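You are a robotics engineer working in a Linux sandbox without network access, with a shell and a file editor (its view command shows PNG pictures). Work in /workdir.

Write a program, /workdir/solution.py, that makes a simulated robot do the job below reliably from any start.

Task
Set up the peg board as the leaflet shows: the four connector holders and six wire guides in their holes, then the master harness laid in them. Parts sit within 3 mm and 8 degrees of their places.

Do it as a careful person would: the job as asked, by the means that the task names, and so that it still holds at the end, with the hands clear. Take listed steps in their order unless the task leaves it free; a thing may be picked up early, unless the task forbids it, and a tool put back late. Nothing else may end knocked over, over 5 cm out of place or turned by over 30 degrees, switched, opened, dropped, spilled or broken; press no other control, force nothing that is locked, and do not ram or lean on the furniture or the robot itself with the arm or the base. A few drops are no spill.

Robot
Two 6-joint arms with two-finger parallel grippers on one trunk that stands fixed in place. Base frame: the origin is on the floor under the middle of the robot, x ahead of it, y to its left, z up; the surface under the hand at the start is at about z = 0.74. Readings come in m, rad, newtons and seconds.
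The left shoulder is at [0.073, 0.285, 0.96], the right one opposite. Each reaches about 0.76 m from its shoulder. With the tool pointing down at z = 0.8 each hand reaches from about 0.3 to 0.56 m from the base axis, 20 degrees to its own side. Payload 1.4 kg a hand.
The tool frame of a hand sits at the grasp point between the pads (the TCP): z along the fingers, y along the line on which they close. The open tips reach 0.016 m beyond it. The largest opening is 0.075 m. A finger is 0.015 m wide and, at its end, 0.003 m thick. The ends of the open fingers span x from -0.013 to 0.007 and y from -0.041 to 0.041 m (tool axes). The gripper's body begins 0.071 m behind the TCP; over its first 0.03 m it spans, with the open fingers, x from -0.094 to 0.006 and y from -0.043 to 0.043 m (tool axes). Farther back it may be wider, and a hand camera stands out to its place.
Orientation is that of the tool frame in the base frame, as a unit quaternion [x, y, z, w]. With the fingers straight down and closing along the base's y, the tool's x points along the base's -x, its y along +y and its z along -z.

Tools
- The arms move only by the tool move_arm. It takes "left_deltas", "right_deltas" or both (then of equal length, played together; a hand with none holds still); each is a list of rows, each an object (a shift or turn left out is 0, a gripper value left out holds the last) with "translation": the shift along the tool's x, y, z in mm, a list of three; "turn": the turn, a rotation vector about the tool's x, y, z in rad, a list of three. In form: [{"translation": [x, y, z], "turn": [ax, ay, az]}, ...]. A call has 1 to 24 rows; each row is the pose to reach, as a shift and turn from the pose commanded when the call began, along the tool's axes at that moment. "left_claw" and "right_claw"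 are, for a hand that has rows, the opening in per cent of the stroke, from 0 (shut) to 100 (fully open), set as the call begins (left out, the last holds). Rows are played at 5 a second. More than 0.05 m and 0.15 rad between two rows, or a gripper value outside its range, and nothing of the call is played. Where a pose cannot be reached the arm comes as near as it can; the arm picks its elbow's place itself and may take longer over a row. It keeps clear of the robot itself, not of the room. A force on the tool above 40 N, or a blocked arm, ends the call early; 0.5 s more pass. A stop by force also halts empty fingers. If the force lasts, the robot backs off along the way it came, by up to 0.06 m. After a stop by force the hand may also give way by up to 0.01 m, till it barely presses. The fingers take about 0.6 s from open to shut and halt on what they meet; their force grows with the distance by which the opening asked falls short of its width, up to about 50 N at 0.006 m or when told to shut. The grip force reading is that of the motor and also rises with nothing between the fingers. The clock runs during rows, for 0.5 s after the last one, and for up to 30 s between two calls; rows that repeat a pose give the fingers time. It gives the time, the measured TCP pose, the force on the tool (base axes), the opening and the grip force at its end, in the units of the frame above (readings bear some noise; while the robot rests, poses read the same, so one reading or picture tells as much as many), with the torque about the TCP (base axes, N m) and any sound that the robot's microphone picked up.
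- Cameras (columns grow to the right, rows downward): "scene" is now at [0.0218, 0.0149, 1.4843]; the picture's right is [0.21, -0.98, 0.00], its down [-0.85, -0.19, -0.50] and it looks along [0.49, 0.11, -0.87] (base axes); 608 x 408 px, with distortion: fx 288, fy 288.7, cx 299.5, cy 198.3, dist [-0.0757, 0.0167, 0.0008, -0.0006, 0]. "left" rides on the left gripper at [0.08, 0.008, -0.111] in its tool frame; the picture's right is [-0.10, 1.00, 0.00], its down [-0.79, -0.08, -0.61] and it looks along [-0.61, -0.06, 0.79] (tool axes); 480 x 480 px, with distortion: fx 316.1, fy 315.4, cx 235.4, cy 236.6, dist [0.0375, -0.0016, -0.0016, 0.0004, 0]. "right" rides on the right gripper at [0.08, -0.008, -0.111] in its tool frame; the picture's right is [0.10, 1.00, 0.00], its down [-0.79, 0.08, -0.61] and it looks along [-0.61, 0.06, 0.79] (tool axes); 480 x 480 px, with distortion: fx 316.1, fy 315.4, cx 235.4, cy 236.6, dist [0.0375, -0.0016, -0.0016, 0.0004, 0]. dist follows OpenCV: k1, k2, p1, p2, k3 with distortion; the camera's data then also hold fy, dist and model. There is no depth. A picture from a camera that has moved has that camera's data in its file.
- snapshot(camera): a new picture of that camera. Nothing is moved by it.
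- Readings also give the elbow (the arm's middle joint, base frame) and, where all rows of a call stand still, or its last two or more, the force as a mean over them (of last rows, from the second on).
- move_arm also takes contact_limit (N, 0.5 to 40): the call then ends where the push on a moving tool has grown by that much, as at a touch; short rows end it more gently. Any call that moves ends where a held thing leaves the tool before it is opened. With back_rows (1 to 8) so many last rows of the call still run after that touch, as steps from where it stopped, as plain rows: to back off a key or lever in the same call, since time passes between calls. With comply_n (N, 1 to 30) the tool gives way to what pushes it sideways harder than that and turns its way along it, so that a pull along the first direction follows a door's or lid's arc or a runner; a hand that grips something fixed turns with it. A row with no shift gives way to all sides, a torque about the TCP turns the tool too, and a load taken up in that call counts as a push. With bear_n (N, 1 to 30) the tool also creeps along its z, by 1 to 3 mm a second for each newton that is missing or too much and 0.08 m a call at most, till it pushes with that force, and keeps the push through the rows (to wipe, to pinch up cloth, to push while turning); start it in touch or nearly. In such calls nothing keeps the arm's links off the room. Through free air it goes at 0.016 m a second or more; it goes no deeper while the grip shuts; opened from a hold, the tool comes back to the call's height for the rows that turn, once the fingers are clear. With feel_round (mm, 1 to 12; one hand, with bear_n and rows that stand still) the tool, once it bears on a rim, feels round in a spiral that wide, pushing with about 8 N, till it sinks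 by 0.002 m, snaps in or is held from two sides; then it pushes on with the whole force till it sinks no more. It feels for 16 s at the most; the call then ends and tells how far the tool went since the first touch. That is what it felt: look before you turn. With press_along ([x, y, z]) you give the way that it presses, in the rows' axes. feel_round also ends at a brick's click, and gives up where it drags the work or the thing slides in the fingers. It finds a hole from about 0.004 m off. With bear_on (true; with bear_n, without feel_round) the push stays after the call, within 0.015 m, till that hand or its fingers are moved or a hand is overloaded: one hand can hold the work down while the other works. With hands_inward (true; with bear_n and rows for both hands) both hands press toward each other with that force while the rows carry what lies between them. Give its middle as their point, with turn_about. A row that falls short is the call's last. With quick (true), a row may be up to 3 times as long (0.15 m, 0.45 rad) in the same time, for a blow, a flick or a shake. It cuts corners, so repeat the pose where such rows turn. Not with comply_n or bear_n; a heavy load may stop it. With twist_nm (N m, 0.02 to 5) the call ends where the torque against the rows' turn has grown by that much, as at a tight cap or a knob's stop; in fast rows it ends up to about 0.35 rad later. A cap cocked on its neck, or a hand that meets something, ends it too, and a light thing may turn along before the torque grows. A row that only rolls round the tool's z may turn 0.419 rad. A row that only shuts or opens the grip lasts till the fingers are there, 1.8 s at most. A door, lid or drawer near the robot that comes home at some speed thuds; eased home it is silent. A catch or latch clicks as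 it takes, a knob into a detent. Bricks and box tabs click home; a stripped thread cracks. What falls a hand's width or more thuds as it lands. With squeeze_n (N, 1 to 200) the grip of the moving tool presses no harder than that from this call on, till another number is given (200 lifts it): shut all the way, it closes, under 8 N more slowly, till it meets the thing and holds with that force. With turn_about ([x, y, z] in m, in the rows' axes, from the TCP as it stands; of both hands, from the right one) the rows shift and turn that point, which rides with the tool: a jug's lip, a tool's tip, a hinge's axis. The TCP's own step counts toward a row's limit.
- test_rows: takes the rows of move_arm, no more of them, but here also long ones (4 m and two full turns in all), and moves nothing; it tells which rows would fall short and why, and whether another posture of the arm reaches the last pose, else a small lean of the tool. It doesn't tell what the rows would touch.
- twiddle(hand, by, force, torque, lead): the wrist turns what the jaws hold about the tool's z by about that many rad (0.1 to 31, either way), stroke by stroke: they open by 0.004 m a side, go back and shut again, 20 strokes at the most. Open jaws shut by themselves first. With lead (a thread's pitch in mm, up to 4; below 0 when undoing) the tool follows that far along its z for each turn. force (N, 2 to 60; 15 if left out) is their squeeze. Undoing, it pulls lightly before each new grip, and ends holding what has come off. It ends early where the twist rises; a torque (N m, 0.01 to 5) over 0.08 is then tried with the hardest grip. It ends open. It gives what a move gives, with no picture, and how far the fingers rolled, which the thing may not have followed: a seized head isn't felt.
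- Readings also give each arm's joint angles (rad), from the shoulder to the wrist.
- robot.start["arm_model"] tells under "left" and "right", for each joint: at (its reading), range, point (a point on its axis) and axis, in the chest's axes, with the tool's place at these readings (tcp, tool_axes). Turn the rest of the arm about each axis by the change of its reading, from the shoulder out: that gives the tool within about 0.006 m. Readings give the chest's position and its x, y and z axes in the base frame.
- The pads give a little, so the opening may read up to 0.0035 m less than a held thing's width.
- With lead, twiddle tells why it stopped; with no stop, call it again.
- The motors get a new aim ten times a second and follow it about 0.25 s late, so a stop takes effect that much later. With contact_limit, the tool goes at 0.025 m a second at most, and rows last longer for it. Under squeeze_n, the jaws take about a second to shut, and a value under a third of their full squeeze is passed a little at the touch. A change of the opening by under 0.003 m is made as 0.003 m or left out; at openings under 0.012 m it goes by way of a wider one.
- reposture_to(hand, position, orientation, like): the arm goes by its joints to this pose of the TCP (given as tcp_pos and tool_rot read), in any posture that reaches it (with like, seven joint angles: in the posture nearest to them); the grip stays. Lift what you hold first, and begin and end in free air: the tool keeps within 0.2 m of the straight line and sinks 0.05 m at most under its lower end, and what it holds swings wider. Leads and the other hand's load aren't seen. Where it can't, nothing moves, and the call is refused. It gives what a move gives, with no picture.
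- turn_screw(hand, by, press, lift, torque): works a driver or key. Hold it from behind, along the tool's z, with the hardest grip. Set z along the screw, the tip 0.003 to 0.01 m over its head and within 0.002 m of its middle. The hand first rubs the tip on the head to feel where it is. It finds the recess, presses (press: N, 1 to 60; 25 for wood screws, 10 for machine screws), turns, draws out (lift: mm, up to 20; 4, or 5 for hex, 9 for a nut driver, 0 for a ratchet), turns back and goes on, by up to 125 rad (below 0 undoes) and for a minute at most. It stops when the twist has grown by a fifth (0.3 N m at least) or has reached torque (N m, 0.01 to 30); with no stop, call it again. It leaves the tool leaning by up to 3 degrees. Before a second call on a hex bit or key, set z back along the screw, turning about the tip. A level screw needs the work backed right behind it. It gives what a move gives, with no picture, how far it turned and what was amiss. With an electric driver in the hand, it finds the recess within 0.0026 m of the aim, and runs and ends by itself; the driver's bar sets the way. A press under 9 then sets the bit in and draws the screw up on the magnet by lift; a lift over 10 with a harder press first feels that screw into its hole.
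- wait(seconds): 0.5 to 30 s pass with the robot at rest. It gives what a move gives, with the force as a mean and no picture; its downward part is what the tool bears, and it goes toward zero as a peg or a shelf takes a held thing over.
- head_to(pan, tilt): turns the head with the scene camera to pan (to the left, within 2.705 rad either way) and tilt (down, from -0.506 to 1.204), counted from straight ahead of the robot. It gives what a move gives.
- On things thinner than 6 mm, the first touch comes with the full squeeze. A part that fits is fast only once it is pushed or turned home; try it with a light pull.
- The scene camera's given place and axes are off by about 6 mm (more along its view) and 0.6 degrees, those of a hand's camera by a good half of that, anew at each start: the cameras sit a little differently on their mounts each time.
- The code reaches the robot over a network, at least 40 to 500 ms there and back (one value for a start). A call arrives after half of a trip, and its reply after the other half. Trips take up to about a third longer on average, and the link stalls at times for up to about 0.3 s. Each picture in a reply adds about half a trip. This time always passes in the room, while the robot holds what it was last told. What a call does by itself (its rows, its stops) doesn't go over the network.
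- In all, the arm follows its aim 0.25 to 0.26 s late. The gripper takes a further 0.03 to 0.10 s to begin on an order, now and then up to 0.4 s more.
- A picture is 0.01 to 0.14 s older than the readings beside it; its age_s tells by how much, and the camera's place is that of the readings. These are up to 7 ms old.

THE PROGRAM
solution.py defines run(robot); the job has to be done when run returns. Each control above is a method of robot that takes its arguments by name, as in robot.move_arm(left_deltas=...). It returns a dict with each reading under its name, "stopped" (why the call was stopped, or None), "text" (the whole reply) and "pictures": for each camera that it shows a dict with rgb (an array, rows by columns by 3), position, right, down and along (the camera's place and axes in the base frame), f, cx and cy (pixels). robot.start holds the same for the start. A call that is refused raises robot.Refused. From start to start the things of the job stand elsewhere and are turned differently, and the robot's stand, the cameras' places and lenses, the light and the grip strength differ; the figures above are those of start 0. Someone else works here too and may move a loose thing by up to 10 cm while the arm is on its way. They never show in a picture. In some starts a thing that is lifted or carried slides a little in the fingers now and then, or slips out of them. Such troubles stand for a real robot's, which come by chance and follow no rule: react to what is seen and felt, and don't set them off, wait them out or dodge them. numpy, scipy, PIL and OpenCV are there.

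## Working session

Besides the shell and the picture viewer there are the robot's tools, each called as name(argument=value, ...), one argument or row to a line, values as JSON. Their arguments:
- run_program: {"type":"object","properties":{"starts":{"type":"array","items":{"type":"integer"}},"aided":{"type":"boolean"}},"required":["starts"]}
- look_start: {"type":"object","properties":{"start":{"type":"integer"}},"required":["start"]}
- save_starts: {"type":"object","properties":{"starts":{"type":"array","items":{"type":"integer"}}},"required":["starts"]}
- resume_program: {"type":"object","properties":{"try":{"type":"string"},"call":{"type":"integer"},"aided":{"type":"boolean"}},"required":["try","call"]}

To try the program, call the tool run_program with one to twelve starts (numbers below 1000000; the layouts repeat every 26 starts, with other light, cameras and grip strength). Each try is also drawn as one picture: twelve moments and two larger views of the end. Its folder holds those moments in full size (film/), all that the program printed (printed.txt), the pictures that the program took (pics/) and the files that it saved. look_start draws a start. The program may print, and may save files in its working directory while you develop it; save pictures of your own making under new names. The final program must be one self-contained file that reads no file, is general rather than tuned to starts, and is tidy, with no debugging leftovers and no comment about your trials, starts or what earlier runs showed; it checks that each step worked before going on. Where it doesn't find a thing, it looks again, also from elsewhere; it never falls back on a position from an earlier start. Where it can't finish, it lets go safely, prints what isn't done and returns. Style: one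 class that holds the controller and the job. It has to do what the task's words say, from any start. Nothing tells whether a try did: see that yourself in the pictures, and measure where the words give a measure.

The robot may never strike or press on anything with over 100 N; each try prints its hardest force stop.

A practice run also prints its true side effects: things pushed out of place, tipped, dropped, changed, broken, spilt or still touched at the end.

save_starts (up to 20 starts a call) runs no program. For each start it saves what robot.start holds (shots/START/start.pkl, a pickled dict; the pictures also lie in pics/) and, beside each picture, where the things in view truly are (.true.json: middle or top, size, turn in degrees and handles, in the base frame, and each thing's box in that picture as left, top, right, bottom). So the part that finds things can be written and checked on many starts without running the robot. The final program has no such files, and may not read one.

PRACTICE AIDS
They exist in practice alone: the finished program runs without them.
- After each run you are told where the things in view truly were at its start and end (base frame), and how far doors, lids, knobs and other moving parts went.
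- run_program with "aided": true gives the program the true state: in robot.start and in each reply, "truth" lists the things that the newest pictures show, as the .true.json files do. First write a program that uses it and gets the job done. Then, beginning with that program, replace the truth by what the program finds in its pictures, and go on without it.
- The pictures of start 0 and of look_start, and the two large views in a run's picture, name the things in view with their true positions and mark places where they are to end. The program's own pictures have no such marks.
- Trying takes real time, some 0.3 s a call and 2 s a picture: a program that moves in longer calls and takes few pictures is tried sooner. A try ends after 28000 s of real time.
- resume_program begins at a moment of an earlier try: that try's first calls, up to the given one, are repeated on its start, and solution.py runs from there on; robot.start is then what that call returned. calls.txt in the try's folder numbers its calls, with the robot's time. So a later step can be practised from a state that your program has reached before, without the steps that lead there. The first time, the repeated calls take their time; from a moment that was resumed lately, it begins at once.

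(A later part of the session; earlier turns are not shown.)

```bash
cd /workdir/dev; ls; wc -l src/*.py; cat build.py; cat src/00_head.py src/10_shapes.py
```

```text
__pycache__
build.py
cal.py
cal2.py
cal3.py
cal4.py
core.py
dv.py
exp1.py
exp2.py
exp3.py
exp4.py
exp5.py
exp6.py
exp7.py
fr.py
fr2.py
fr3.py
k0.py
kin.py
plot.py
rec.py
spy.py
src
src_old1
t1.py
t10.py
t11.py
t12.py
t13.py
t2.py
t20.py
t21.py
t22.py
t23.py
t24.py
t25.py
t3.py
t4.py
t5.py
t6.py
t7.py
t8.py
t9.py
util.py
  237 src/00_head.py
  194 src/10_shapes.py
  188 src/20_vision.py
   46 src/25_grasps.py
   27 src/30_class.py
  165 src/31_arm.py
  226 src/32_board.py
  162 src/33_scene.py
  108 src/34_plan.py
 1353 total
import glob, sys
parts=[open(f).read() for f in sorted(glob.glob('/workdir/dev/src/*.py'))]
core=''.join(parts)
open('/workdir/dev/core.py','w').write(core)
if len(sys.argv)>1:
    extra=''.join(open('/workdir/dev/'+f).read() for f in sys.argv[1:])
    open('/workdir/solution.py','w').write(core+'\n'+extra)
else:
    open('/workdir/solution.py','w').write(core)
"""Sets up the harness peg board: four connector holders, six wire guides, then the master harness.

All places are kept in a world frame that is tied to the board. The board's holes serve as a
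calibration target for the arms, parts are found by fitting their shapes to the hand cameras'
pictures, and a grasp planner turns lying parts upright, by way of a spare hole where needed.
"""
import itertools

import cv2
import numpy as np
from scipy.spatial import ConvexHull, cKDTree
from scipy.spatial.transform import Rotation

cv2.setNumThreads(1)

HANDS = ("right", "left")
SIDE = {"right": 1.0, "left": -1.0}
EX, EY, EZ = np.eye(3)
DOWN = np.diag([-1.0, 1.0, -1.0])

# The arm: joint ranges, the TCP as seen from the wrist's centre, and the posture out of the way.
JOINT_LOW = np.array([-1.9, -1.535, 0.035, -1.535, 0.035, -2.059])
JOINT_HIGH = np.array([1.9, 2.059, 3.054, 1.535, 3.106, 2.059])
WRIST_TO_TCP = np.array([0.044, 0.0, 0.1663])
PARKED = np.array([-1.15, -0.05, 1.7, 1.3, np.pi / 2, 0.0])
FRICTION_LEAD = np.array([0.005, 0.0065, 0.0015, 0.0085, 0.0105, 0.01])
LOAD_LEAD = np.array([0.0, 0.0018, 0.0023, 0.011, 0.007, 0.0])
LEAD_BIAS = np.array([0.0, -0.002, -0.002, 0.0, 0.0, 0.0])
JOINT_STEP = np.array([0.0007, 0.0006, 0.0006, 0.001, 0.001, 0.002])
JOINT_WEIGHT = np.array([1.5, 1.5, 1.5, 1.0, 1.0, 0.6])
FULL_OPENING = 0.075
OPEN_FINGERTIPS = np.array([[0.0063, -0.039, 0.0144], [0.0063, 0.039, 0.0144]])

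# Spread of the arm's unknown errors: joint zeros, camera mount, arm base, sag, play, gear ratio.
CALIBRATION_SPREAD = np.r_[0.01, 0.015, 0.015, 0.04, 0.04, 0.04, [0.015] * 3, [0.004] * 3,
                           [0.015] * 3, [0.012] * 3, 1e-6, 0.0012, 0.0008, 0.006, 0.004, 0.002,
                           0.002, 0.001, 0.0007, 0.0007, 0.0007, 0.0007, [0.004] * 6]
CALIBRATION_MEAN = np.r_[np.zeros(18), 0.0, 0.001, 0.0, 0.01, 0.001, 0.001,
                         -0.0036, -0.001, -0.0002, -0.0008, -0.001, -0.001, np.zeros(6)]

# The gaps between an open finger and the thing, the wider one preferred; the height from which travel is free.
FINGER_GAPS = (0.007, 0.004)
FREE_HEIGHT = 0.822

# The board: its holes are named by column letter and row number, as printed on it.
BENCH_Z = 0.739
BOARD_Z = 0.76
PITCH = 0.05
HOLE_NAMES = [c + r for r in "12345" for c in "ABCDEFG"]
HOLE_GRID = np.array([[(r - 2) * PITCH, (3 - c) * PITCH, 0.0] for r in range(5) for c in range(7)])


def unit(v):
    v = np.asarray(v, float)
    return v / np.maximum(np.linalg.norm(v, axis=-1, keepdims=True), 1e-12)


def turn(vector):
    """Rotation matrices of rotation vectors."""
    vector = np.array(vector, float)
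    return Rotation.from_rotvec(vector.reshape(-1, 3)).as_matrix().reshape(vector.shape[:-1] + (3, 3))


def turn_vector(matrix):
    matrix = np.array(matrix, float)
    return Rotation.from_matrix(matrix.reshape(-1, 3, 3)).as_rotvec().reshape(matrix.shape[:-2] + (3,))


def about(axis, angle):
    """Rotation matrices about the coordinate axis with this index."""
    angle = np.asarray(angle, float)
    i, j = (axis + 1) % 3, (axis + 2) % 3
    out = np.zeros(angle.shape + (3, 3))
    out[..., axis, axis] = 1.0
    out[..., i, i] = out[..., j, j] = np.cos(angle)
    out[..., j, i] = np.sin(angle)
    out[..., i, j] = -out[..., j, i]
    return out


def frame(position=(0.0, 0.0, 0.0), rotation=np.eye(3)):
    position, rotation = np.asarray(position, float), np.asarray(rotation, float)
    out = np.zeros(np.broadcast_shapes(position.shape[:-1], rotation.shape[:-2]) + (4, 4))
    out[..., :3, :3], out[..., :3, 3], out[..., 3, 3] = rotation, position, 1.0
    return out


def invert(pose):
    back = np.swapaxes(pose[..., :3, :3], -1, -2)
    return frame(-(back @ pose[..., :3, 3:])[..., 0], back)


def nudge(step):
    """The pose of a step given as rotation vector and shift."""
    step = np.asarray(step, float)
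    return frame(step[..., 3:], turn(step[..., :3]))


def step_between(a, b):
    """The step, in the axes of pose a, that leads to pose b."""
    delta = invert(a) @ b
    return np.concatenate([turn_vector(delta[..., :3, :3]), delta[..., :3, 3]], -1)


def carry(pose, points):
    """Points given in the frame of a pose (or of each of several), in the outer frame."""
    return np.asarray(points) @ np.swapaxes(pose[..., :3, :3], -1, -2) + pose[..., None, :3, 3]


def shifted(pose, shift):
    return frame(shift) @ pose


def level_fit(model, seen):
    """The level pose that carries the model's points nearest to the seen ones."""
    a, b = (model - model.mean(0)) * [1, 1, 0], seen - seen.mean(0)
    rotation = about(2, np.arctan2(np.cross(a, b)[:, 2].sum(), (a * b).sum()))
    return frame(seen.mean(0) - rotation @ model.mean(0), rotation)


def arm_chain(hand, q):
    """Tool pose, and a point on and the direction of each joint's axis, at joint angles q."""
    q, side = np.asarray(q, float), SIDE[hand]
    plane = about(2, side * q[..., 0])
    upper = plane @ about(1, q[..., 1])
    fore = upper @ about(1, q[..., 2] - np.pi / 2)
    wrist = fore @ about(1, q[..., 3] - np.pi / 2)
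    tool = wrist @ about(0, side * (np.pi / 2 - q[..., 4])) @ about(2, -side * q[..., 5]) @ DOWN
    root = np.array([0.06, -0.3 * side, 0.96]) + 0.0 * plane[..., 0]
    shoulder = root + 0.02 * plane[..., 0]
    elbow = shoulder + 0.264 * upper[..., 2]
    knuckle = elbow + fore @ [0.245, 0.0, 0.06]
    centre = knuckle - 0.074 * wrist[..., 2]
    points = np.stack([root, shoulder, elbow, knuckle, centre, centre], -2)
    across = plane[..., 1]
    axes = np.stack([side * plane[..., 2], across, across, across, -side * wrist[..., 0], side * tool[..., 2]], -2)
    return frame(centre + tool @ WRIST_TO_TCP, tool), points, axes


def arm_jacobian(hand, q):
    tool, points, axes = arm_chain(hand, q)
    return np.vstack([np.cross(axes, tool[:3, 3] - points).T, axes.T])


def arm_joints(hand, tool):
    """Joint angles, elbow up, for tool poses; beyond the reach the elbow's angle leaves its range."""
    side, rotation = SIDE[hand], tool[..., :3, :3]
    centre = tool[..., :3, 3] - rotation @ WRIST_TO_TCP - [0.06, -0.3 * side, 0.96]
    heading = np.arctan2(centre[..., 1], centre[..., 0])
    local = about(2, -heading) @ rotation
    sway = np.arcsin(np.clip(-local[..., 1, 2], -1, 1))
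    pitch = np.arctan2(-local[..., 0, 2], -local[..., 2, 2])
    rest = about(0, sway) @ about(1, -pitch) @ local @ DOWN
    roll = -np.arctan2(rest[..., 1, 0], rest[..., 0, 0])
    out = np.hypot(centre[..., 0], centre[..., 1]) - 0.02 + 0.074 * np.sin(pitch)
    up = centre[..., 2] + 0.074 * np.cos(pitch)
    upper, fore = 0.264, np.hypot(0.245, 0.06)
    cosine = (out ** 2 + up ** 2 - upper ** 2 - fore ** 2) / (2 * upper * fore)
    bend = np.arccos(np.clip(cosine, -1, 1))
    q1 = np.arctan2(out, up) - np.arctan2(fore * np.sin(bend), upper + fore * np.cos(bend))
    q2 = bend + np.arctan2(0.06, 0.245)
    q3 = (pitch - q1 - q2) % (2 * np.pi) - np.pi
    return np.stack([side * heading, q1, np.where(cosine > 1, -1.0, q2), q3, np.pi / 2 + side * sway, side * roll], -1)


def joint_room(q):
    """How far postures are from the joints' limits and from a stretched elbow, in rad."""
    room = np.minimum(q - JOINT_LOW, JOINT_HIGH - q).min(-1)
    return np.minimum(room, (q[..., 2] - 0.4) / 2)


def joint_loads(tool, points, axes):
    """The torque that the arm's weight puts on each joint."""
    p = np.moveaxis(points, -2, 0)
    masses = [(1, 1.4, (p[1] + p[2]) / 2), (2, 1.0, (p[2] + p[3]) / 2), (3, 0.45, (p[3] + p[4]) / 2),
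              (4, 0.4, p[4]), (5, 0.7, carry(tool, [[-0.035, 0.0, -0.09]])[..., 0, :])]
    loads = np.zeros(points.shape[:-1])
    for link, mass, centre in masses:
        lever = centre[..., None, :] - points
        torque = 9.81 * mass * (lever[..., 0] * axes[..., 1] - lever[..., 1] * axes[..., 0])
        loads += torque * (np.arange(6) <= link)
    return loads


def camera_mount(hand):
    side = SIDE[hand]
    along = unit([-0.6091, 0.0597 * side, 0.7909])
    right = unit([0.0975 * side, 0.9952, 0.0])
    down = unit(np.cross(along, right))
    return frame([0.0804, -0.008 * side, -0.111], np.array([np.cross(down, along), down, along]).T)


def calibrated_tool(hand, q, drive, errors):
    """Where the tool truly is at joint readings q, with the joints driven in directions drive."""
    zero, base, sag, play, ratio = (errors[..., i:i + 6] for i in (0, 12, 18, 24, 30))
    true_q = q + zero + sag * joint_loads(*arm_chain(hand, q)) + play * drive + ratio * (q - [0, 0.4, 1.6, 0.9, 1.57, 0])
    pivot = frame([0.4, -0.1 * SIDE[hand], BOARD_Z])
    return pivot @ nudge(base) @ invert(pivot) @ arm_chain(hand, true_q)[0]


def calibrated_mount(hand, errors):
    return camera_mount(hand) @ nudge(errors[..., 6:12])


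def project(lens, points):
    """Pixels of points that are given in the camera's frame."""
    depth = np.maximum(points[..., 2], 0.01)
    x, y = points[..., 0] / depth, points[..., 1] / depth
    k1, k2, p1, p2 = lens["dist"][:4]
    r2 = np.minimum(x * x + y * y, 3.0)
    gain = 1 + k1 * r2 + k2 * r2 * r2
    return np.stack([lens["f"] * (x * gain + 2 * p1 * x * y + p2 * (r2 + 2 * x * x)) + lens["cx"],
                     lens["fy"] * (y * gain + p1 * (r2 + 2 * y * y) + 2 * p2 * x * y) + lens["cy"]], -1)


def pixels_of(view, points):
    return project(view, carry(invert(view["pose"]), points))


def sight_lines(lens, pixels):
    """Directions, in the camera's frame, in which these pixels look."""
    matrix = np.array([[lens["f"], 0, lens["cx"]], [0, lens["fy"], lens["cy"]], [0, 0, 1.0]])
    flat = cv2.undistortPoints(np.array(pixels, float).reshape(-1, 1, 2), matrix, np.array(lens["dist"], float))
    return np.c_[flat.reshape(-1, 2), np.ones(len(flat))]


def points_at_height(view, pixels, height):
    lines = sight_lines(view, pixels) @ view["pose"][:3, :3].T
    origin = view["pose"][:3, 3]
    return origin + lines * ((height - origin[2]) / np.minimum(lines[:, 2], -1e-3))[:, None]


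def sample(image, pixels):
    """Values of a picture at fractional pixels; pixels has the shape (rows, columns, 2)."""
    return cv2.remap(image, np.ascontiguousarray(pixels, np.float32), None, cv2.INTER_LINEAR,
                     borderMode=cv2.BORDER_REPLICATE)



def box(*axes):
    """All combinations of these coordinates: the corners of a box, or a grid."""
    return np.stack(np.meshgrid(*axes, indexing="ij"), -1).reshape(-1, len(axes)).astype(float)


def bevelled(x, y, z, bevel=0.0011):
    outer = np.array([x, y, z], float)
    inner = outer + [bevel, -bevel]
    return np.vstack([box(*np.where(np.arange(3)[:, None] == i, outer, inner)) for i in range(3)])


def wall(span, outside, thickness, top, chamfer):
    """A wall along x on a part's body, with its inner top edge chamfered."""
    profile = [(0, BODY), (thickness, BODY), (thickness, top - chamfer), (0.001, top), (0, top)]
    return np.array([[x, outside - inward, z] for x in span for inward, z in profile])


def cable(start, end):
    """A straight, level run of the harness."""
    across = np.cross(EZ, unit(np.subtract(end, start).tolist() + [0.0]))
    ring = [CABLE_RADIUS * (np.cos(a) * across + np.sin(a) * EZ) for a in np.arange(12) * np.pi / 6]
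    return np.array([np.r_[point, CABLE_HEIGHT] + offset for point in (start, end) for offset in ring])


def face_planes(corners):
    equations = ConvexHull(corners).equations
    return equations[np.unique(equations.round(5), axis=0, return_index=True)[1]]


def block(corners, pose=np.eye(4)):
    """The box round these corners, as its pose and half its size."""
    low, high = corners.min(0), corners.max(0)
    return pose @ frame((low + high) / 2), (high - low) / 2


def block_planes(pose, half):
    return np.c_[np.vstack([np.eye(3), -np.eye(3)]), -np.tile(half, 2)] @ invert(pose)


def solid(pieces, spacing=0.0015):
    """A shape made of convex pieces: their corners and face planes, and points along their edges."""
    edges = []
    for corners in pieces:
        hull = ConvexHull(corners)
        for i, j in ((i, j) for i, row in enumerate(hull.neighbors) for j in row if j > i):
            first, second = hull.equations[[i, j], :3]
            if first @ second < 0.9999:
                a, b = corners[np.intersect1d(hull.simplices[i], hull.simplices[j])]
                count = int(np.linalg.norm(b - a) / spacing)
                edges += [[a + (b - a) * (k + 0.5) / count, unit(b - a), first, second] for k in range(count)]
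    corners = np.vstack(pieces)
    return {"pieces": pieces, "planes": [face_planes(piece) for piece in pieces], "edges": np.array(edges),
            "corners": corners, "middle": (corners.min(0) + corners.max(0)) / 2}


def inside(shape, points):
    return np.any([(points @ planes[:, :3].T + planes[:, 3]).max(-1) < 0 for planes in shape["planes"]], 0)


def crosses(pieces, starts, ends):
    """Which of these line segments pass through any of these convex pieces, given by their planes."""
    hit = np.zeros(len(starts), bool)
    for planes in pieces:
        height, slope = planes[:, :3] @ starts.T + planes[:, 3:] + 5e-5, planes[:, :3] @ (ends - starts).T
        reach = -height / np.where(np.abs(slope) < 1e-9, 1e-9, slope)
        enter, leave = np.where(slope <= -1e-9, reach, 0.0).max(0), np.where(slope > -1e-9, reach, 1.0).min(0)
        hit |= np.minimum(leave, 1.0) > np.maximum(enter, 0.0)
    return hit


def visible_edges(shape, eye, outline):
    """Edge points that are seen from eye, in the shape's frame, and the way across each edge; or its outline alone."""
    points, tangents, first, second = np.moveaxis(shape["edges"], 1, 0)
    sight = unit(eye - points)
    facing = (first * sight).sum(1) > 0, (second * sight).sum(1) > 0
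    keep = facing[0] ^ facing[1] if outline else facing[0] | facing[1]
    points, sight, across = points[keep], sight[keep], unit(np.cross(tangents, sight))[keep]
    across *= np.sign((across * (first + second)[keep]).sum(1) + 1e-9)[:, None]
    keep = ~crosses(shape["planes"], points + (0.0005 * across - 0.1 * sight if outline else 0.001 * sight), eye)
    return points[keep], across[keep]


def clearance(centres, radii, blocks, limit=0.02):
    """The least gap between each set of spheres and any of the blocks, up to a limit."""
    flat, radii = centres.reshape(-1, 3), np.broadcast_to(radii, centres.shape[:-1]).ravel()
    gaps = np.full(len(flat), limit)
    low, high = np.ascontiguousarray(flat.T - radii - limit), np.ascontiguousarray(flat.T + radii + limit)
    lowest, highest = low.min(1, initial=9.0), high.max(1, initial=-9.0)
    for pose, half in blocks:
        middle, reach = pose[:3, 3], np.abs(pose[:3, :3]) @ half
        if (lowest < middle + reach).all() and (highest > middle - reach).all():
            near = np.flatnonzero(((low < (middle + reach)[:, None]) & (high > (middle - reach)[:, None])).all(0))
            beyond = np.abs((flat[near] - middle) @ pose[:3, :3]) - half
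            distance = np.linalg.norm(np.maximum(beyond, 0), axis=1) + np.minimum(beyond.max(1), 0)
            gaps[near] = np.minimum(gaps[near], distance - radii[near])
    return gaps.reshape(centres.shape[:-1]).min(-1, initial=limit)


# The parts: the origin is where the peg meets the body, the peg points along -z, the wire runs along x.
BODY = PEG_LENGTH = 0.014
PEG_TIP = np.array([[0.0, 0.0, -PEG_LENGTH]])
PEG = np.vstack([box((-0.005, 0.005), (-0.005, 0.005), (0.001, -0.0115)), box((-0.003, 0.003), (-0.003, 0.003), (-PEG_LENGTH,))])
PRONG = wall((-0.005, 0.005), 0.014, 0.005, 0.042, 0.006)
SIDE_WALL = wall((-0.016, 0.016), 0.017, 0.004, 0.028, 0.0055)
BACK_WALL = wall((-0.017, 0.017), 0.02, 0.004, 0.028, 0.0055) @ about(2, np.pi / 2).T
GUIDE = solid([PEG, bevelled((-0.008, 0.008), (-0.014, 0.014), (0, BODY)), PRONG, PRONG * [1, -1, 1]])
HOLDER = solid([PEG, bevelled((-0.02, 0.016), (-0.017, 0.017), (0, BODY)), SIDE_WALL, SIDE_WALL * [1, -1, 1], BACK_WALL])

# The harness: the origin is under the middle of its trunk, x runs from the blue to the red connector.
CABLE_RADIUS, CABLE_HEIGHT = 0.0055, 0.007
CABLES = solid([cable((-0.13, 0.0), (0.13, 0.0)), cable((-0.05, 0.0), (-0.05, 0.08)),
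                cable((0.05, 0.0), (0.05, -0.085)), cable((0.065, -0.1), (0.13, -0.1))], 0.003)
CONNECTORS = {colour: solid([bevelled((x - dx, x + dx), (y - dy, y + dy), (0, 0.014))])
              for colour, x, y, dx, dy in (("blue", -0.15, 0.0, 0.013, 0.01), ("red", 0.15, 0.0, 0.013, 0.01),
                                           ("yellow", -0.05, 0.1, 0.01, 0.013), ("green", 0.15, -0.1, 0.013, 0.01))}
HARNESS = solid(CABLES["pieces"] + [shape["corners"] for shape in CONNECTORS.values()], 0.01)
SHAPES = {"guide": GUIDE, "holder": HOLDER, "harness": HARNESS}

# What the leaflet shows: each part's colour, its hole, and the way its wire leaves, in quarter turns.
LAYOUT = [("blue", "A3", 3), ("red", "G3", 1), ("yellow", "C5", 2), ("green", "G1", 1), ("orange", "B3", 1),
          ("orange", "D3", 1), ("orange", "F3", 1), ("orange", "F1", 1), ("orange", "C4", 0), ("orange", "E2", 0)]
COLOURS = ("blue", "red", "yellow", "green", "orange")
HARNESS_SEAT = frame([0.0, 0.0, BODY], about(2, -np.pi / 2))

# The bench, in the frame of the board that is bolted to it: top, board, bolts, lip, walls, bin and spools.
BENCH = BENCH_Z - BOARD_Z
FURNITURE = [box((-0.19, 0.5), (-0.64, 0.64), (-0.06, BENCH)), box((-0.13, 0.13), (-0.18, 0.18), (-0.06, 0.0)),
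             *(box((x - 0.006, x + 0.006), (y - 0.006, y + 0.006), (0.0, 0.005)) for x in (-0.122, 0.122) for y in (-0.172, 0.172)),
             box((-0.19, -0.18), (-0.64, 0.64), (-0.06, BENCH + 0.005)), box((0.485, 0.55), (-0.7, 0.7), (-0.06, 0.14)),
             box((-0.195, 0.5), (-0.68, -0.623), (-0.06, 0.14)), box((-0.195, 0.5), (0.623, 0.68), (-0.06, 0.14)),
             box((0.3, 0.48), (-0.61, -0.45), (-0.06, 0.065)), box((0.37, 0.49), (0.37, 0.62), (-0.06, 0.06))]
LAYER = box((-0.19, 0.5), (-0.64, 0.64), (-0.06, 0.043))
STAND = box((-0.148, 0.148), (-0.075, 0.075), (BENCH, -0.001))
STAND_HOLES = box((-0.12, -0.06, 0.0, 0.06, 0.12), (-0.04, 0.04), (-0.001,))
LEAFLET = box((-0.006, 0.08), (-0.218, 0.218), (-0.01, 0.31))
LEAFLET_LEAN = frame([0.0, 0.0, BENCH], about(1, np.radians(22)))

# The robot's own body, in its base frame: the platform, the head's pole and the two shoulders.
TRUNK = [block(box((-0.2, 0.162), (-0.44, 0.44), (0.78, 0.875))), block(box((-0.07, 0.075), (-0.075, 0.075), (0.8, 1.5))),
         *(block(box((0.0, 0.13), (y - 0.06, y + 0.06), (0.8, 1.08))) for y in (-0.3, 0.3))]

# A finger, from its tip to its root: height along the tool's z, x of its back, thickness.
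FINGER = np.array([[0.0155, -0.008, 0.003], [0.003, -0.017, 0.0063], [-0.009, -0.026, 0.0093], [-0.026, -0.04, 0.0145],
                   [-0.038, -0.055, 0.02], [-0.046, -0.072, 0.023], [-0.051, -0.094, 0.023], [-0.066, -0.094, 0.025]])
FINGER_FRONT = 0.007
FINGER_PLANES = [face_planes(np.array([[x, y, z] for z, back, thick in rows for x in (back, FINGER_FRONT) for y in (0, thick)]))
                 for rows in (FINGER[:4], FINGER[3:])]
PALM = box((-0.1, 0.012), (-0.07, 0.07), (-0.1, -0.06))


def finger_spheres():
    """Small spheres on the surface of a finger whose pad lies in y = 0; their radii are a safety margin."""
    rows = []
    for z in (0.0155, 0.011, 0.006, 0.001, -0.005, -0.012, -0.02, -0.029, -0.038, -0.046, -0.051, -0.064):
        back, thick = (np.interp(-z, -FINGER[:, 0], FINGER[:, i]) for i in (1, 2))
        line = np.linspace(back, FINGER_FRONT, int((FINGER_FRONT - back) / (0.005 + 0.12 * (0.016 - z))) + 2)
        rows += [[x, y, z, 0.0005 + 0.03 * (0.016 - z)] for y, xs in ((thick, line), (0.0, line if z > -0.015 else line[[0, -1]])) for x in xs]
    return np.array(rows)


FINGER_SPHERES = finger_spheres()
HAND_SPHERES = np.array([[x, y, -0.08, 0.014] for x in (-0.087, -0.058, -0.03, -0.001) for y in (-0.035, 0.0, 0.035)]
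                        + [[-0.044, 0.0, z, 0.037] for z in (-0.11, -0.14, -0.17)]
                        + [[x, 0.0, -0.125, 0.018] for x in (0.0, 0.03, 0.06)] + [[0.087, y, -0.119, 0.021] for y in (-0.008, 0.008)])


def gripper_spheres(opening):
    """Centres, in the tool's frame, and radii of spheres that stand for the gripper at each of these openings."""
    opening = np.asarray(opening, float)
    finger = FINGER_SPHERES[:, :3] + opening[..., None, None] * EY / 2
    palm = np.broadcast_to(HAND_SPHERES[:, :3], opening.shape + (len(HAND_SPHERES), 3))
    return np.concatenate([finger, finger * [1, -1, 1], palm], -2), np.r_[np.tile(FINGER_SPHERES[:, 3], 2), HAND_SPHERES[:, 3]]


def arm_spheres(hand, q):
    """Centres and radii of spheres that stand for the forearm and the wrist."""
    _, points, axes = arm_chain(hand, q)
    elbow, knuckle, centre = points[..., 2, :], points[..., 3, :], points[..., 4, :]
    motor = centre - 0.055 * SIDE[hand] * axes[..., 4, :]
    return np.stack([centre, motor] + [knuckle + share * (elbow - knuckle) for share in (0.0, 0.25, 0.5, 0.75)], -2), 0.052


def trunk_gap(hand, q):
    """The gap between the hand and the robot's own body at these postures."""
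    centres, radii = gripper_spheres(FULL_OPENING)
    wrist, radius = arm_spheres(hand, q)
    keep = (centres[:, 2] < -0.03) | (np.arange(len(centres)) % 5 == 0)
    return np.minimum(clearance(carry(arm_chain(hand, q)[0], centres[keep]), radii[keep], TRUNK), clearance(wrist[..., :2, :], radius, TRUNK))


def blocks_of(kind, pose):
    return [block(piece, pose) for piece in SHAPES[kind]["pieces"]]
```

```bash
cd /workdir/dev; cat src/20_vision.py src/25_grasps.py
```

```text
def colour_maps(rgb, white):
    """For each colour, how well each pixel matches it: from 0 over 128, which is undecided, to 255."""
    level = float(white.mean())
    image = cv2.GaussianBlur(rgb * (level / white).astype(np.float32), (0, 0), 0.6)
    hue, _, value = cv2.split(cv2.cvtColor(image, cv2.COLOR_RGB2HSV))
    hue, chroma = (hue + 60) % 360 - 60, value - image.min(2)
    purity = chroma / (value + 15)
    amber = np.clip(63 - 40 * purity, 33, 47)
    vivid = np.maximum(np.minimum((purity - 0.56) / 0.05, (chroma - 0.15 * level) / 10), (chroma - 0.44 * level) / 10)
    margins = {"red": [(hue + 20) / 4, (9 - hue) / 2, (purity - 0.42) / 0.08],
               "orange": [(hue - 9) / 2, (amber - hue) / 3, vivid],
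               "yellow": [(hue - amber) / 3, (80 - hue) / 5, (purity - 0.27) / 0.06, (chroma - 0.13 * level) / 8],
               "green": [(hue - 100) / 5, (144 - hue) / 3, (purity - 0.4) / 0.05],
               "blue": [(hue - 200) / 5, (250 - hue) / 5, (purity - 0.36) / 0.08],
               "wood": [(hue - 10) / 4, (45 - hue) / 4, (purity - 0.17) / 0.05, -vivid],
               "paper": [(0.16 - purity) / 0.05, (value - 0.55 * level) / 20],
               "black": [(0.4 * level - value) / 15, (0.12 * level - chroma) / 5]}
    return {name: (128 + 127 * np.clip(np.min(rows, 0), -1, 1)).astype(np.uint8) for name, rows in margins.items()}


def match(view, colour, pixels):
    """How well a view matches a colour at these pixels, from -1 to 1; 0 outside the picture."""
    image = view["maps"][colour]
    at = np.round(pixels).astype(int)
    inside = ((at >= 0) & (at < image.shape[::-1])).all(-1)
    return np.where(inside, image[at[..., 1] * inside, at[..., 0] * inside] / 127 - 128 / 127, 0.0)


def paint(canvas, view, pieces, value=1):
    """Fills the outlines of convex pieces, given by their corners in the world frame."""
    for corners in pieces:
        local = carry(invert(view["pose"]), corners)
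        if local[:, 2].min() > 0.02:
            hull = cv2.convexHull(np.round(16 * np.clip(project(view, local), -2000, 2000)).astype(np.int32))
            cv2.fillConvexPoly(canvas, hull, value, cv2.LINE_8, 4)
    return canvas


def pieces_of(shape, pose):
    return [carry(pose, piece) for piece in shape["pieces"]]


def planes_of(shape, pose):
    return [planes @ invert(pose) for planes in shape["planes"]]


def gripper_planes(tool, width):
    """The fingers and the palm as convex pieces that can hide things from the hand's camera."""
    fingers = [planes @ invert(tool @ frame([0, side * width / 2, 0])) if side > 0 else
               planes * [1, -1, 1, 1] @ invert(tool @ frame([0, side * width / 2, 0])) for planes in FINGER_PLANES for side in (1, -1)]
    return fingers + [block_planes(*block(PALM, tool))]


def in_sight(view, points, screens, border=4):
    """Which points lie inside the picture and are hidden neither by the screens nor by the gripper."""
    local = carry(invert(view["pose"]), points)
    pixels, size = project(view, local), np.array(view["rgb"].shape[1::-1])
    inside = (local[:, 2] > 0.03) & ((pixels > border) & (pixels < size - 1 - border)).all(1)
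    if "tool" in view:
        screens = screens + gripper_planes(view["tool"], view["width"])
    return inside & ~crosses(screens, points, view["pose"][:3, 3])


def filling(shape, spacing=0.0022):
    """Points that fill a shape's outer layer, about its middle."""
    corners = shape["corners"]
    grid = box(*(np.arange(low + spacing / 2, high, spacing) for low, high in zip(corners.min(0), corners.max(0))))
    depth = np.min([(grid @ planes[:, :3].T + planes[:, 3]).max(1) for planes in shape["planes"]], 0)
    return (grid[(depth < 0) & (depth > -1.5 * spacing)] - shape["middle"]).astype(np.float32)


YAWS = about(2, np.arange(24) * np.pi / 12)
ATTITUDES = {kind: np.vstack([YAWS @ about(1, np.radians(tilt)) @ about(2, spin * np.pi / 4)
                              for tilt in (0, 23, 46, 68, 90, 115, 140, 180) for spin in range(spins if tilt % 180 else 1)])
             for kind, spins in (("guide", 4), ("holder", 8))}
FILLINGS = {kind: filling(SHAPES[kind]) for kind in ATTITUDES}


def match_silhouettes(kind, colour, attitudes, centre, reach, views, screens):
    """For each attitude, the place near centre where its silhouettes cover most of the colour, and that score."""
    cell, size = 0.0025, 28
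    steps = np.arange(-reach, reach + 1) * cell
    places = centre + box(steps, steps, steps)
    places = places[(places[:, 2] > BENCH_Z + 0.005) & (places[:, 2] < BOARD_Z + 0.035)]
    reach = int(1.5 * reach) + 1
    scores = np.zeros((len(places), len(attitudes)), np.float32)
    for view in views:
        sight = centre - view["pose"][:3, 3]
        distance, right = np.linalg.norm(sight), unit(np.cross(view["pose"][:3, 1], sight))
        axes = np.array([right, np.cross(unit(sight), right), unit(sight)])
        span = (np.arange(size + 2 * reach) - size / 2 - reach + 0.5) * cell
        patch = centre + box(span, span, (0.0,)) @ axes
        pixels = pixels_of(view, patch)
        evidence = match(view, colour, pixels)
        other = np.max([match(view, name, pixels) for name in COLOURS if name != colour], 0)
        evidence = np.where(in_sight(view, patch, screens), np.where(other > 0, np.maximum(evidence, -0.3), evidence), 0.0)
        evidence = np.where(match(view, "known " + colour, pixels) > 0, np.minimum(evidence, 0.0), evidence)
        windows = np.lib.stride_tricks.sliding_window_view(evidence.astype(np.float32).reshape(len(span), -1), (size, size))
        local = (axes @ attitudes).astype(np.float32) @ FILLINGS[kind].T
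        cells = np.clip(local[:, :2] * (distance / cell / (distance + local[:, 2:])) + size / 2, 0, size - 1).astype(np.int32)
        templates = np.zeros((len(attitudes), size * size), np.float32)
        np.put_along_axis(templates, cells[:, 0] * size + cells[:, 1], 1.0, 1)
        local = (places - centre) @ axes.T
        shift = np.clip(np.round(local[:, :2] * distance / cell / (distance + local[:, 2:])).astype(int) + reach, 0, 2 * reach)
        scores += (windows.reshape(-1, size * size) @ templates.T)[shift[:, 0] * (2 * reach + 1) + shift[:, 1]]
    lowest = (attitudes[:, 2] @ (SHAPES[kind]["corners"] - SHAPES[kind]["middle"]).T).min(1)
    scores[places[:, 2:] + lowest < BENCH_Z - 0.005] = -1e6
    return frame(places[scores.argmax(0)], attitudes) @ frame(-SHAPES[kind]["middle"]), scores.max(0)


def edge_points(shape, pose, view, screens, outline=True):
    """Points on the shape's edges that the view can see, their pixels, and the way across each edge in the picture."""
    points, across = visible_edges(shape, carry(invert(pose), view["pose"][None, :3, 3])[0], outline)
    points, across = carry(pose, points), across @ pose[:3, :3].T
    towards = unit(view["pose"][:3, 3] - points)
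    keep = in_sight(view, points + 0.002 * towards + 0.001 * across, screens) & in_sight(view, points + 0.004 * towards - 0.001 * across, screens)
    pixels = pixels_of(view, points[keep])
    return points[keep], pixels, unit(pixels_of(view, points[keep] + 1e-4 * across[keep]) - pixels)


def find_edges(view, colour, pixels, normals, reach):
    """How far along the normals the colour's border lies from these pixels, and how clear it is."""
    steps = np.arange(-reach - 3, reach + 3.01, 0.5)
    lines = pixels[:, None] + steps[:, None] * normals[:, None]
    total = np.cumsum(sample(view["maps"][colour], lines), 1, dtype=float) / (12 * 127)
    total = np.c_[np.zeros(len(total)), total]
    drop = total[:, 6:-7] - total[:, :-13] - total[:, 13:] + total[:, 7:-6]
    best = (drop - 0.15 * np.abs(steps[6:-6]) / reach).argmax(1)
    rgb = sample(view["rgb"], lines).astype(float)
    change = np.linalg.norm(rgb[:, 2:] - rgb[:, :-2], axis=2)
    peak = (change * (np.abs(steps[1:-1] - steps[6:-6][best, None]) <= 1.5)).argmax(1)
    around = np.clip(peak, 2, change.shape[1] - 3)[:, None] + np.arange(-2, 3)
    change = np.take_along_axis(change, around, 1)
    weight = np.maximum(change - 0.5 * change[:, 2:3], 0) + 1e-6
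    clear = (drop[np.arange(len(best)), best] > 0.45) * np.clip(change[:, 2] / 25, 0, 1)
    return (weight * steps[1:-1][around]).sum(1) / weight.sum(1), clear


def fit_outline(items, start, views, screens, axes, spread, reaches):
    """Fits the outlines of coloured shapes that move as one; spread is the doubt in start, in the given axes.

    Gives the pose, the share of the outline that lies on a border of its colour, and the views as slightly turned to fit.
    """
    step, turns, share = np.zeros(6), np.zeros((len(views), 2)), 0.0
    pose, turned = start, list(views)
    for reach in reaches:
        normal, pull, rows, good, count = np.diag(spread ** -2.0), -step / spread ** 2, [], 0.0, 0
        for k, view in enumerate(turned):
            doubt = (0.0012 if view["fixed"] else 0.005) if len(views) > 1 else 1e-6
            local, right = np.diag([1.0] * 6 + [doubt ** -2] * 2), np.r_[np.zeros(6), -turns[k] / doubt ** 2]
            for shape, colour in items:
                points, pixels, normals = edge_points(shape, pose, view, screens)
                if len(points):
                    miss, clear = find_edges(view, colour, pixels, normals, reach)
                    moved = pixels_of(view, carry(axes @ nudge(1e-5 * np.eye(6)) @ invert(axes), points))
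                    slope = np.vstack([((moved - pixels) * normals).sum(2) / 1e-5, view["f"] * normals[:, 1], -view["f"] * normals[:, 0]])
                    weighted = slope * clear / (1 + (miss / (0.3 * reach)) ** 2) / 2
                    local, right = local + weighted @ slope.T, right + weighted @ miss
                    good, count = good + ((clear > 0.3) * np.exp(-(miss / 1.3) ** 2)).sum(), count + len(points)
            rows.append(np.linalg.solve(local[6:, 6:], np.c_[local[6:, :6], right[6:]]))
            normal, pull = normal + local[:6, :6] - local[:6, 6:] @ rows[-1][:, :6], pull + right[:6] - local[:6, 6:] @ rows[-1][:, 6]
        change = np.linalg.solve(normal, pull)
        step, turns = step + change, turns + [row[:, 6] - row[:, :6] @ change for row in rows]
        pose, share = axes @ nudge(step) @ invert(axes) @ start, good / max(count, 25)
        turned = [dict(view, pose=view["pose"] @ frame(rotation=turn([*angles, 0.0]))) for view, angles in zip(views, turns)]
    return pose, share, turned


def crease_contrast(shape, pose, views, screens):
    """The mean change of shade across the shape's visible edges, as far as the pictures have it just there."""
    contrasts = [np.zeros(1)]
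    for view in views:
        _, pixels, normals = edge_points(shape, pose, view, screens, outline=False)
        if len(pixels):
            shade = np.log(sample(view["rgb"], pixels[:, None] + np.array([-1.3, 1.3])[:, None] * normals[:, None]).sum(2) + 30.0)
            contrasts.append(np.minimum(np.abs(shade[:, 1] - shade[:, 0]) / 0.12, 1.0))
    return np.concatenate(contrasts).mean()


def coverage(shape, colour, pose, views, screens):
    """The mean match with the colour over the shape's inside, as far as the views can see it, or 0."""
    points, matches = carry(pose, np.vstack([piece.mean(0) + 0.7 * (piece - piece.mean(0)) for piece in shape["pieces"]])), []
    for view in views:
        pixels = pixels_of(view, points[in_sight(view, points, screens)])
        matches += match(view, colour, pixels).tolist()
    return np.sum(matches) / max(len(matches), 8)


def grasp_table(kind, sites, depths, least):
    """All grasps at these sites: tool poses in the thing's frame, widths, and costs for weak holds.

    A site gives the axis on which the fingers close, a place between the pads, the width there and a cost.
    """
    pad = box(np.arange(-0.026, FINGER_FRONT, 0.002), (0.0,), np.arange(FINGER[0, 0] - 0.001, -0.02, -0.002))
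    pad = pad[pad[:, 0] > np.interp(-pad[:, 2], -FINGER[:, 0], FINGER[:, 1])]
    flip, lean, depth = box((0.0, np.pi), np.radians(np.arange(0, 360, 7.5)), depths).T
    table = []
    for axis, place, width, cost in sites:
        poses = frame(place, about(2, (axis - 1) * np.pi / 2 + flip) @ DOWN @ about(1, lean)) @ frame((depth - FINGER[0, 0])[:, None] * EZ)
        inner, outer = (np.array([inside(SHAPES[kind], carry(poses, pad + side * (width / 2 + reach) * EY)).sum(1) for side in (1, -1)])
                        for reach in (-0.0004, 0.0004))
        area = 4e-6 * inner.min(0)
        good = (area >= least) & (outer.max(0) == 0)
        table.append((poses[good], np.full(good.sum(), width), cost + np.maximum(1.15 - area[good] / (3.5 * least), 0) ** 2))
    return dict(zip(("pose", "width", "cost"), (np.concatenate(column) for column in zip(*table))))


GRASPS = {
    "guide": grasp_table("guide", [(1, (x, 0, z), 0.028, 0.0) for x in (-0.004, 0, 0.004) for z in (0.008, 0.015, 0.023, 0.031)]
                         + [(0, (0, y, z), 0.016, 0.15) for y in (-0.007, 0, 0.007) for z in (0.006, 0.01)]
                         + [(0, (0, y, z), 0.01, 0.4) for y in (-0.0115, 0.0115) for z in (0.024, 0.031)]
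                         + [(1, (0, y, 0.029), 0.005, 0.9) for y in (-0.0115, 0.0115)], (0.005, 0.011), 4e-5),
    "holder": grasp_table("holder", [(1, (x, 0, z), 0.034, 0.0) for x in (-0.011, -0.002, 0.007) for z in (0.007, 0.014, 0.021)]
                          + [(0, (-0.002, y, z), 0.036, 0.15) for y in (-0.01, 0, 0.01) for z in (0.006, 0.01)]
                          + [(0, (-0.002, y, 0.02), 0.036, 0.3) for y in (-0.013, 0.013)]
                          + [(1, (0.003, y, 0.021), 0.004, 0.9) for y in (-0.015, 0.015)] + [(0, (-0.018, 0, 0.021), 0.004, 0.9)], (0.005, 0.011), 4e-5),
    "harness": grasp_table("harness", [(1, (x, 0, CABLE_HEIGHT), 2 * CABLE_RADIUS, 9 * abs(x - 0.017)) for x in (-0.076, -0.023, 0.02, 0.027, 0.076)],
                           (0.0015, 0.003, 0.0045), 1.6e-5)}

# The ways in which a part stays lying: how far it is tilted, and towards which of its sides, in quarter turns.
RESTS = {"guide": [(90, 0), (90, 1)], "harness": [(0, 0)],
         "holder": [(48.5, 0), (46.4, 1), (40, 2), (46.4, 3), (90, 0), (90, 1), (90, 2), (90, 3)]}


def lowest(kind, pose):
    return carry(pose, SHAPES[kind]["corners"])[..., 2].min(-1)


def way_out(tools):
    """The direction nearest to straight up in which the open fingers slide off what is between them."""
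    closing = tools[..., :3, 1]
    return unit(EZ - closing[..., 2:] * closing)
```

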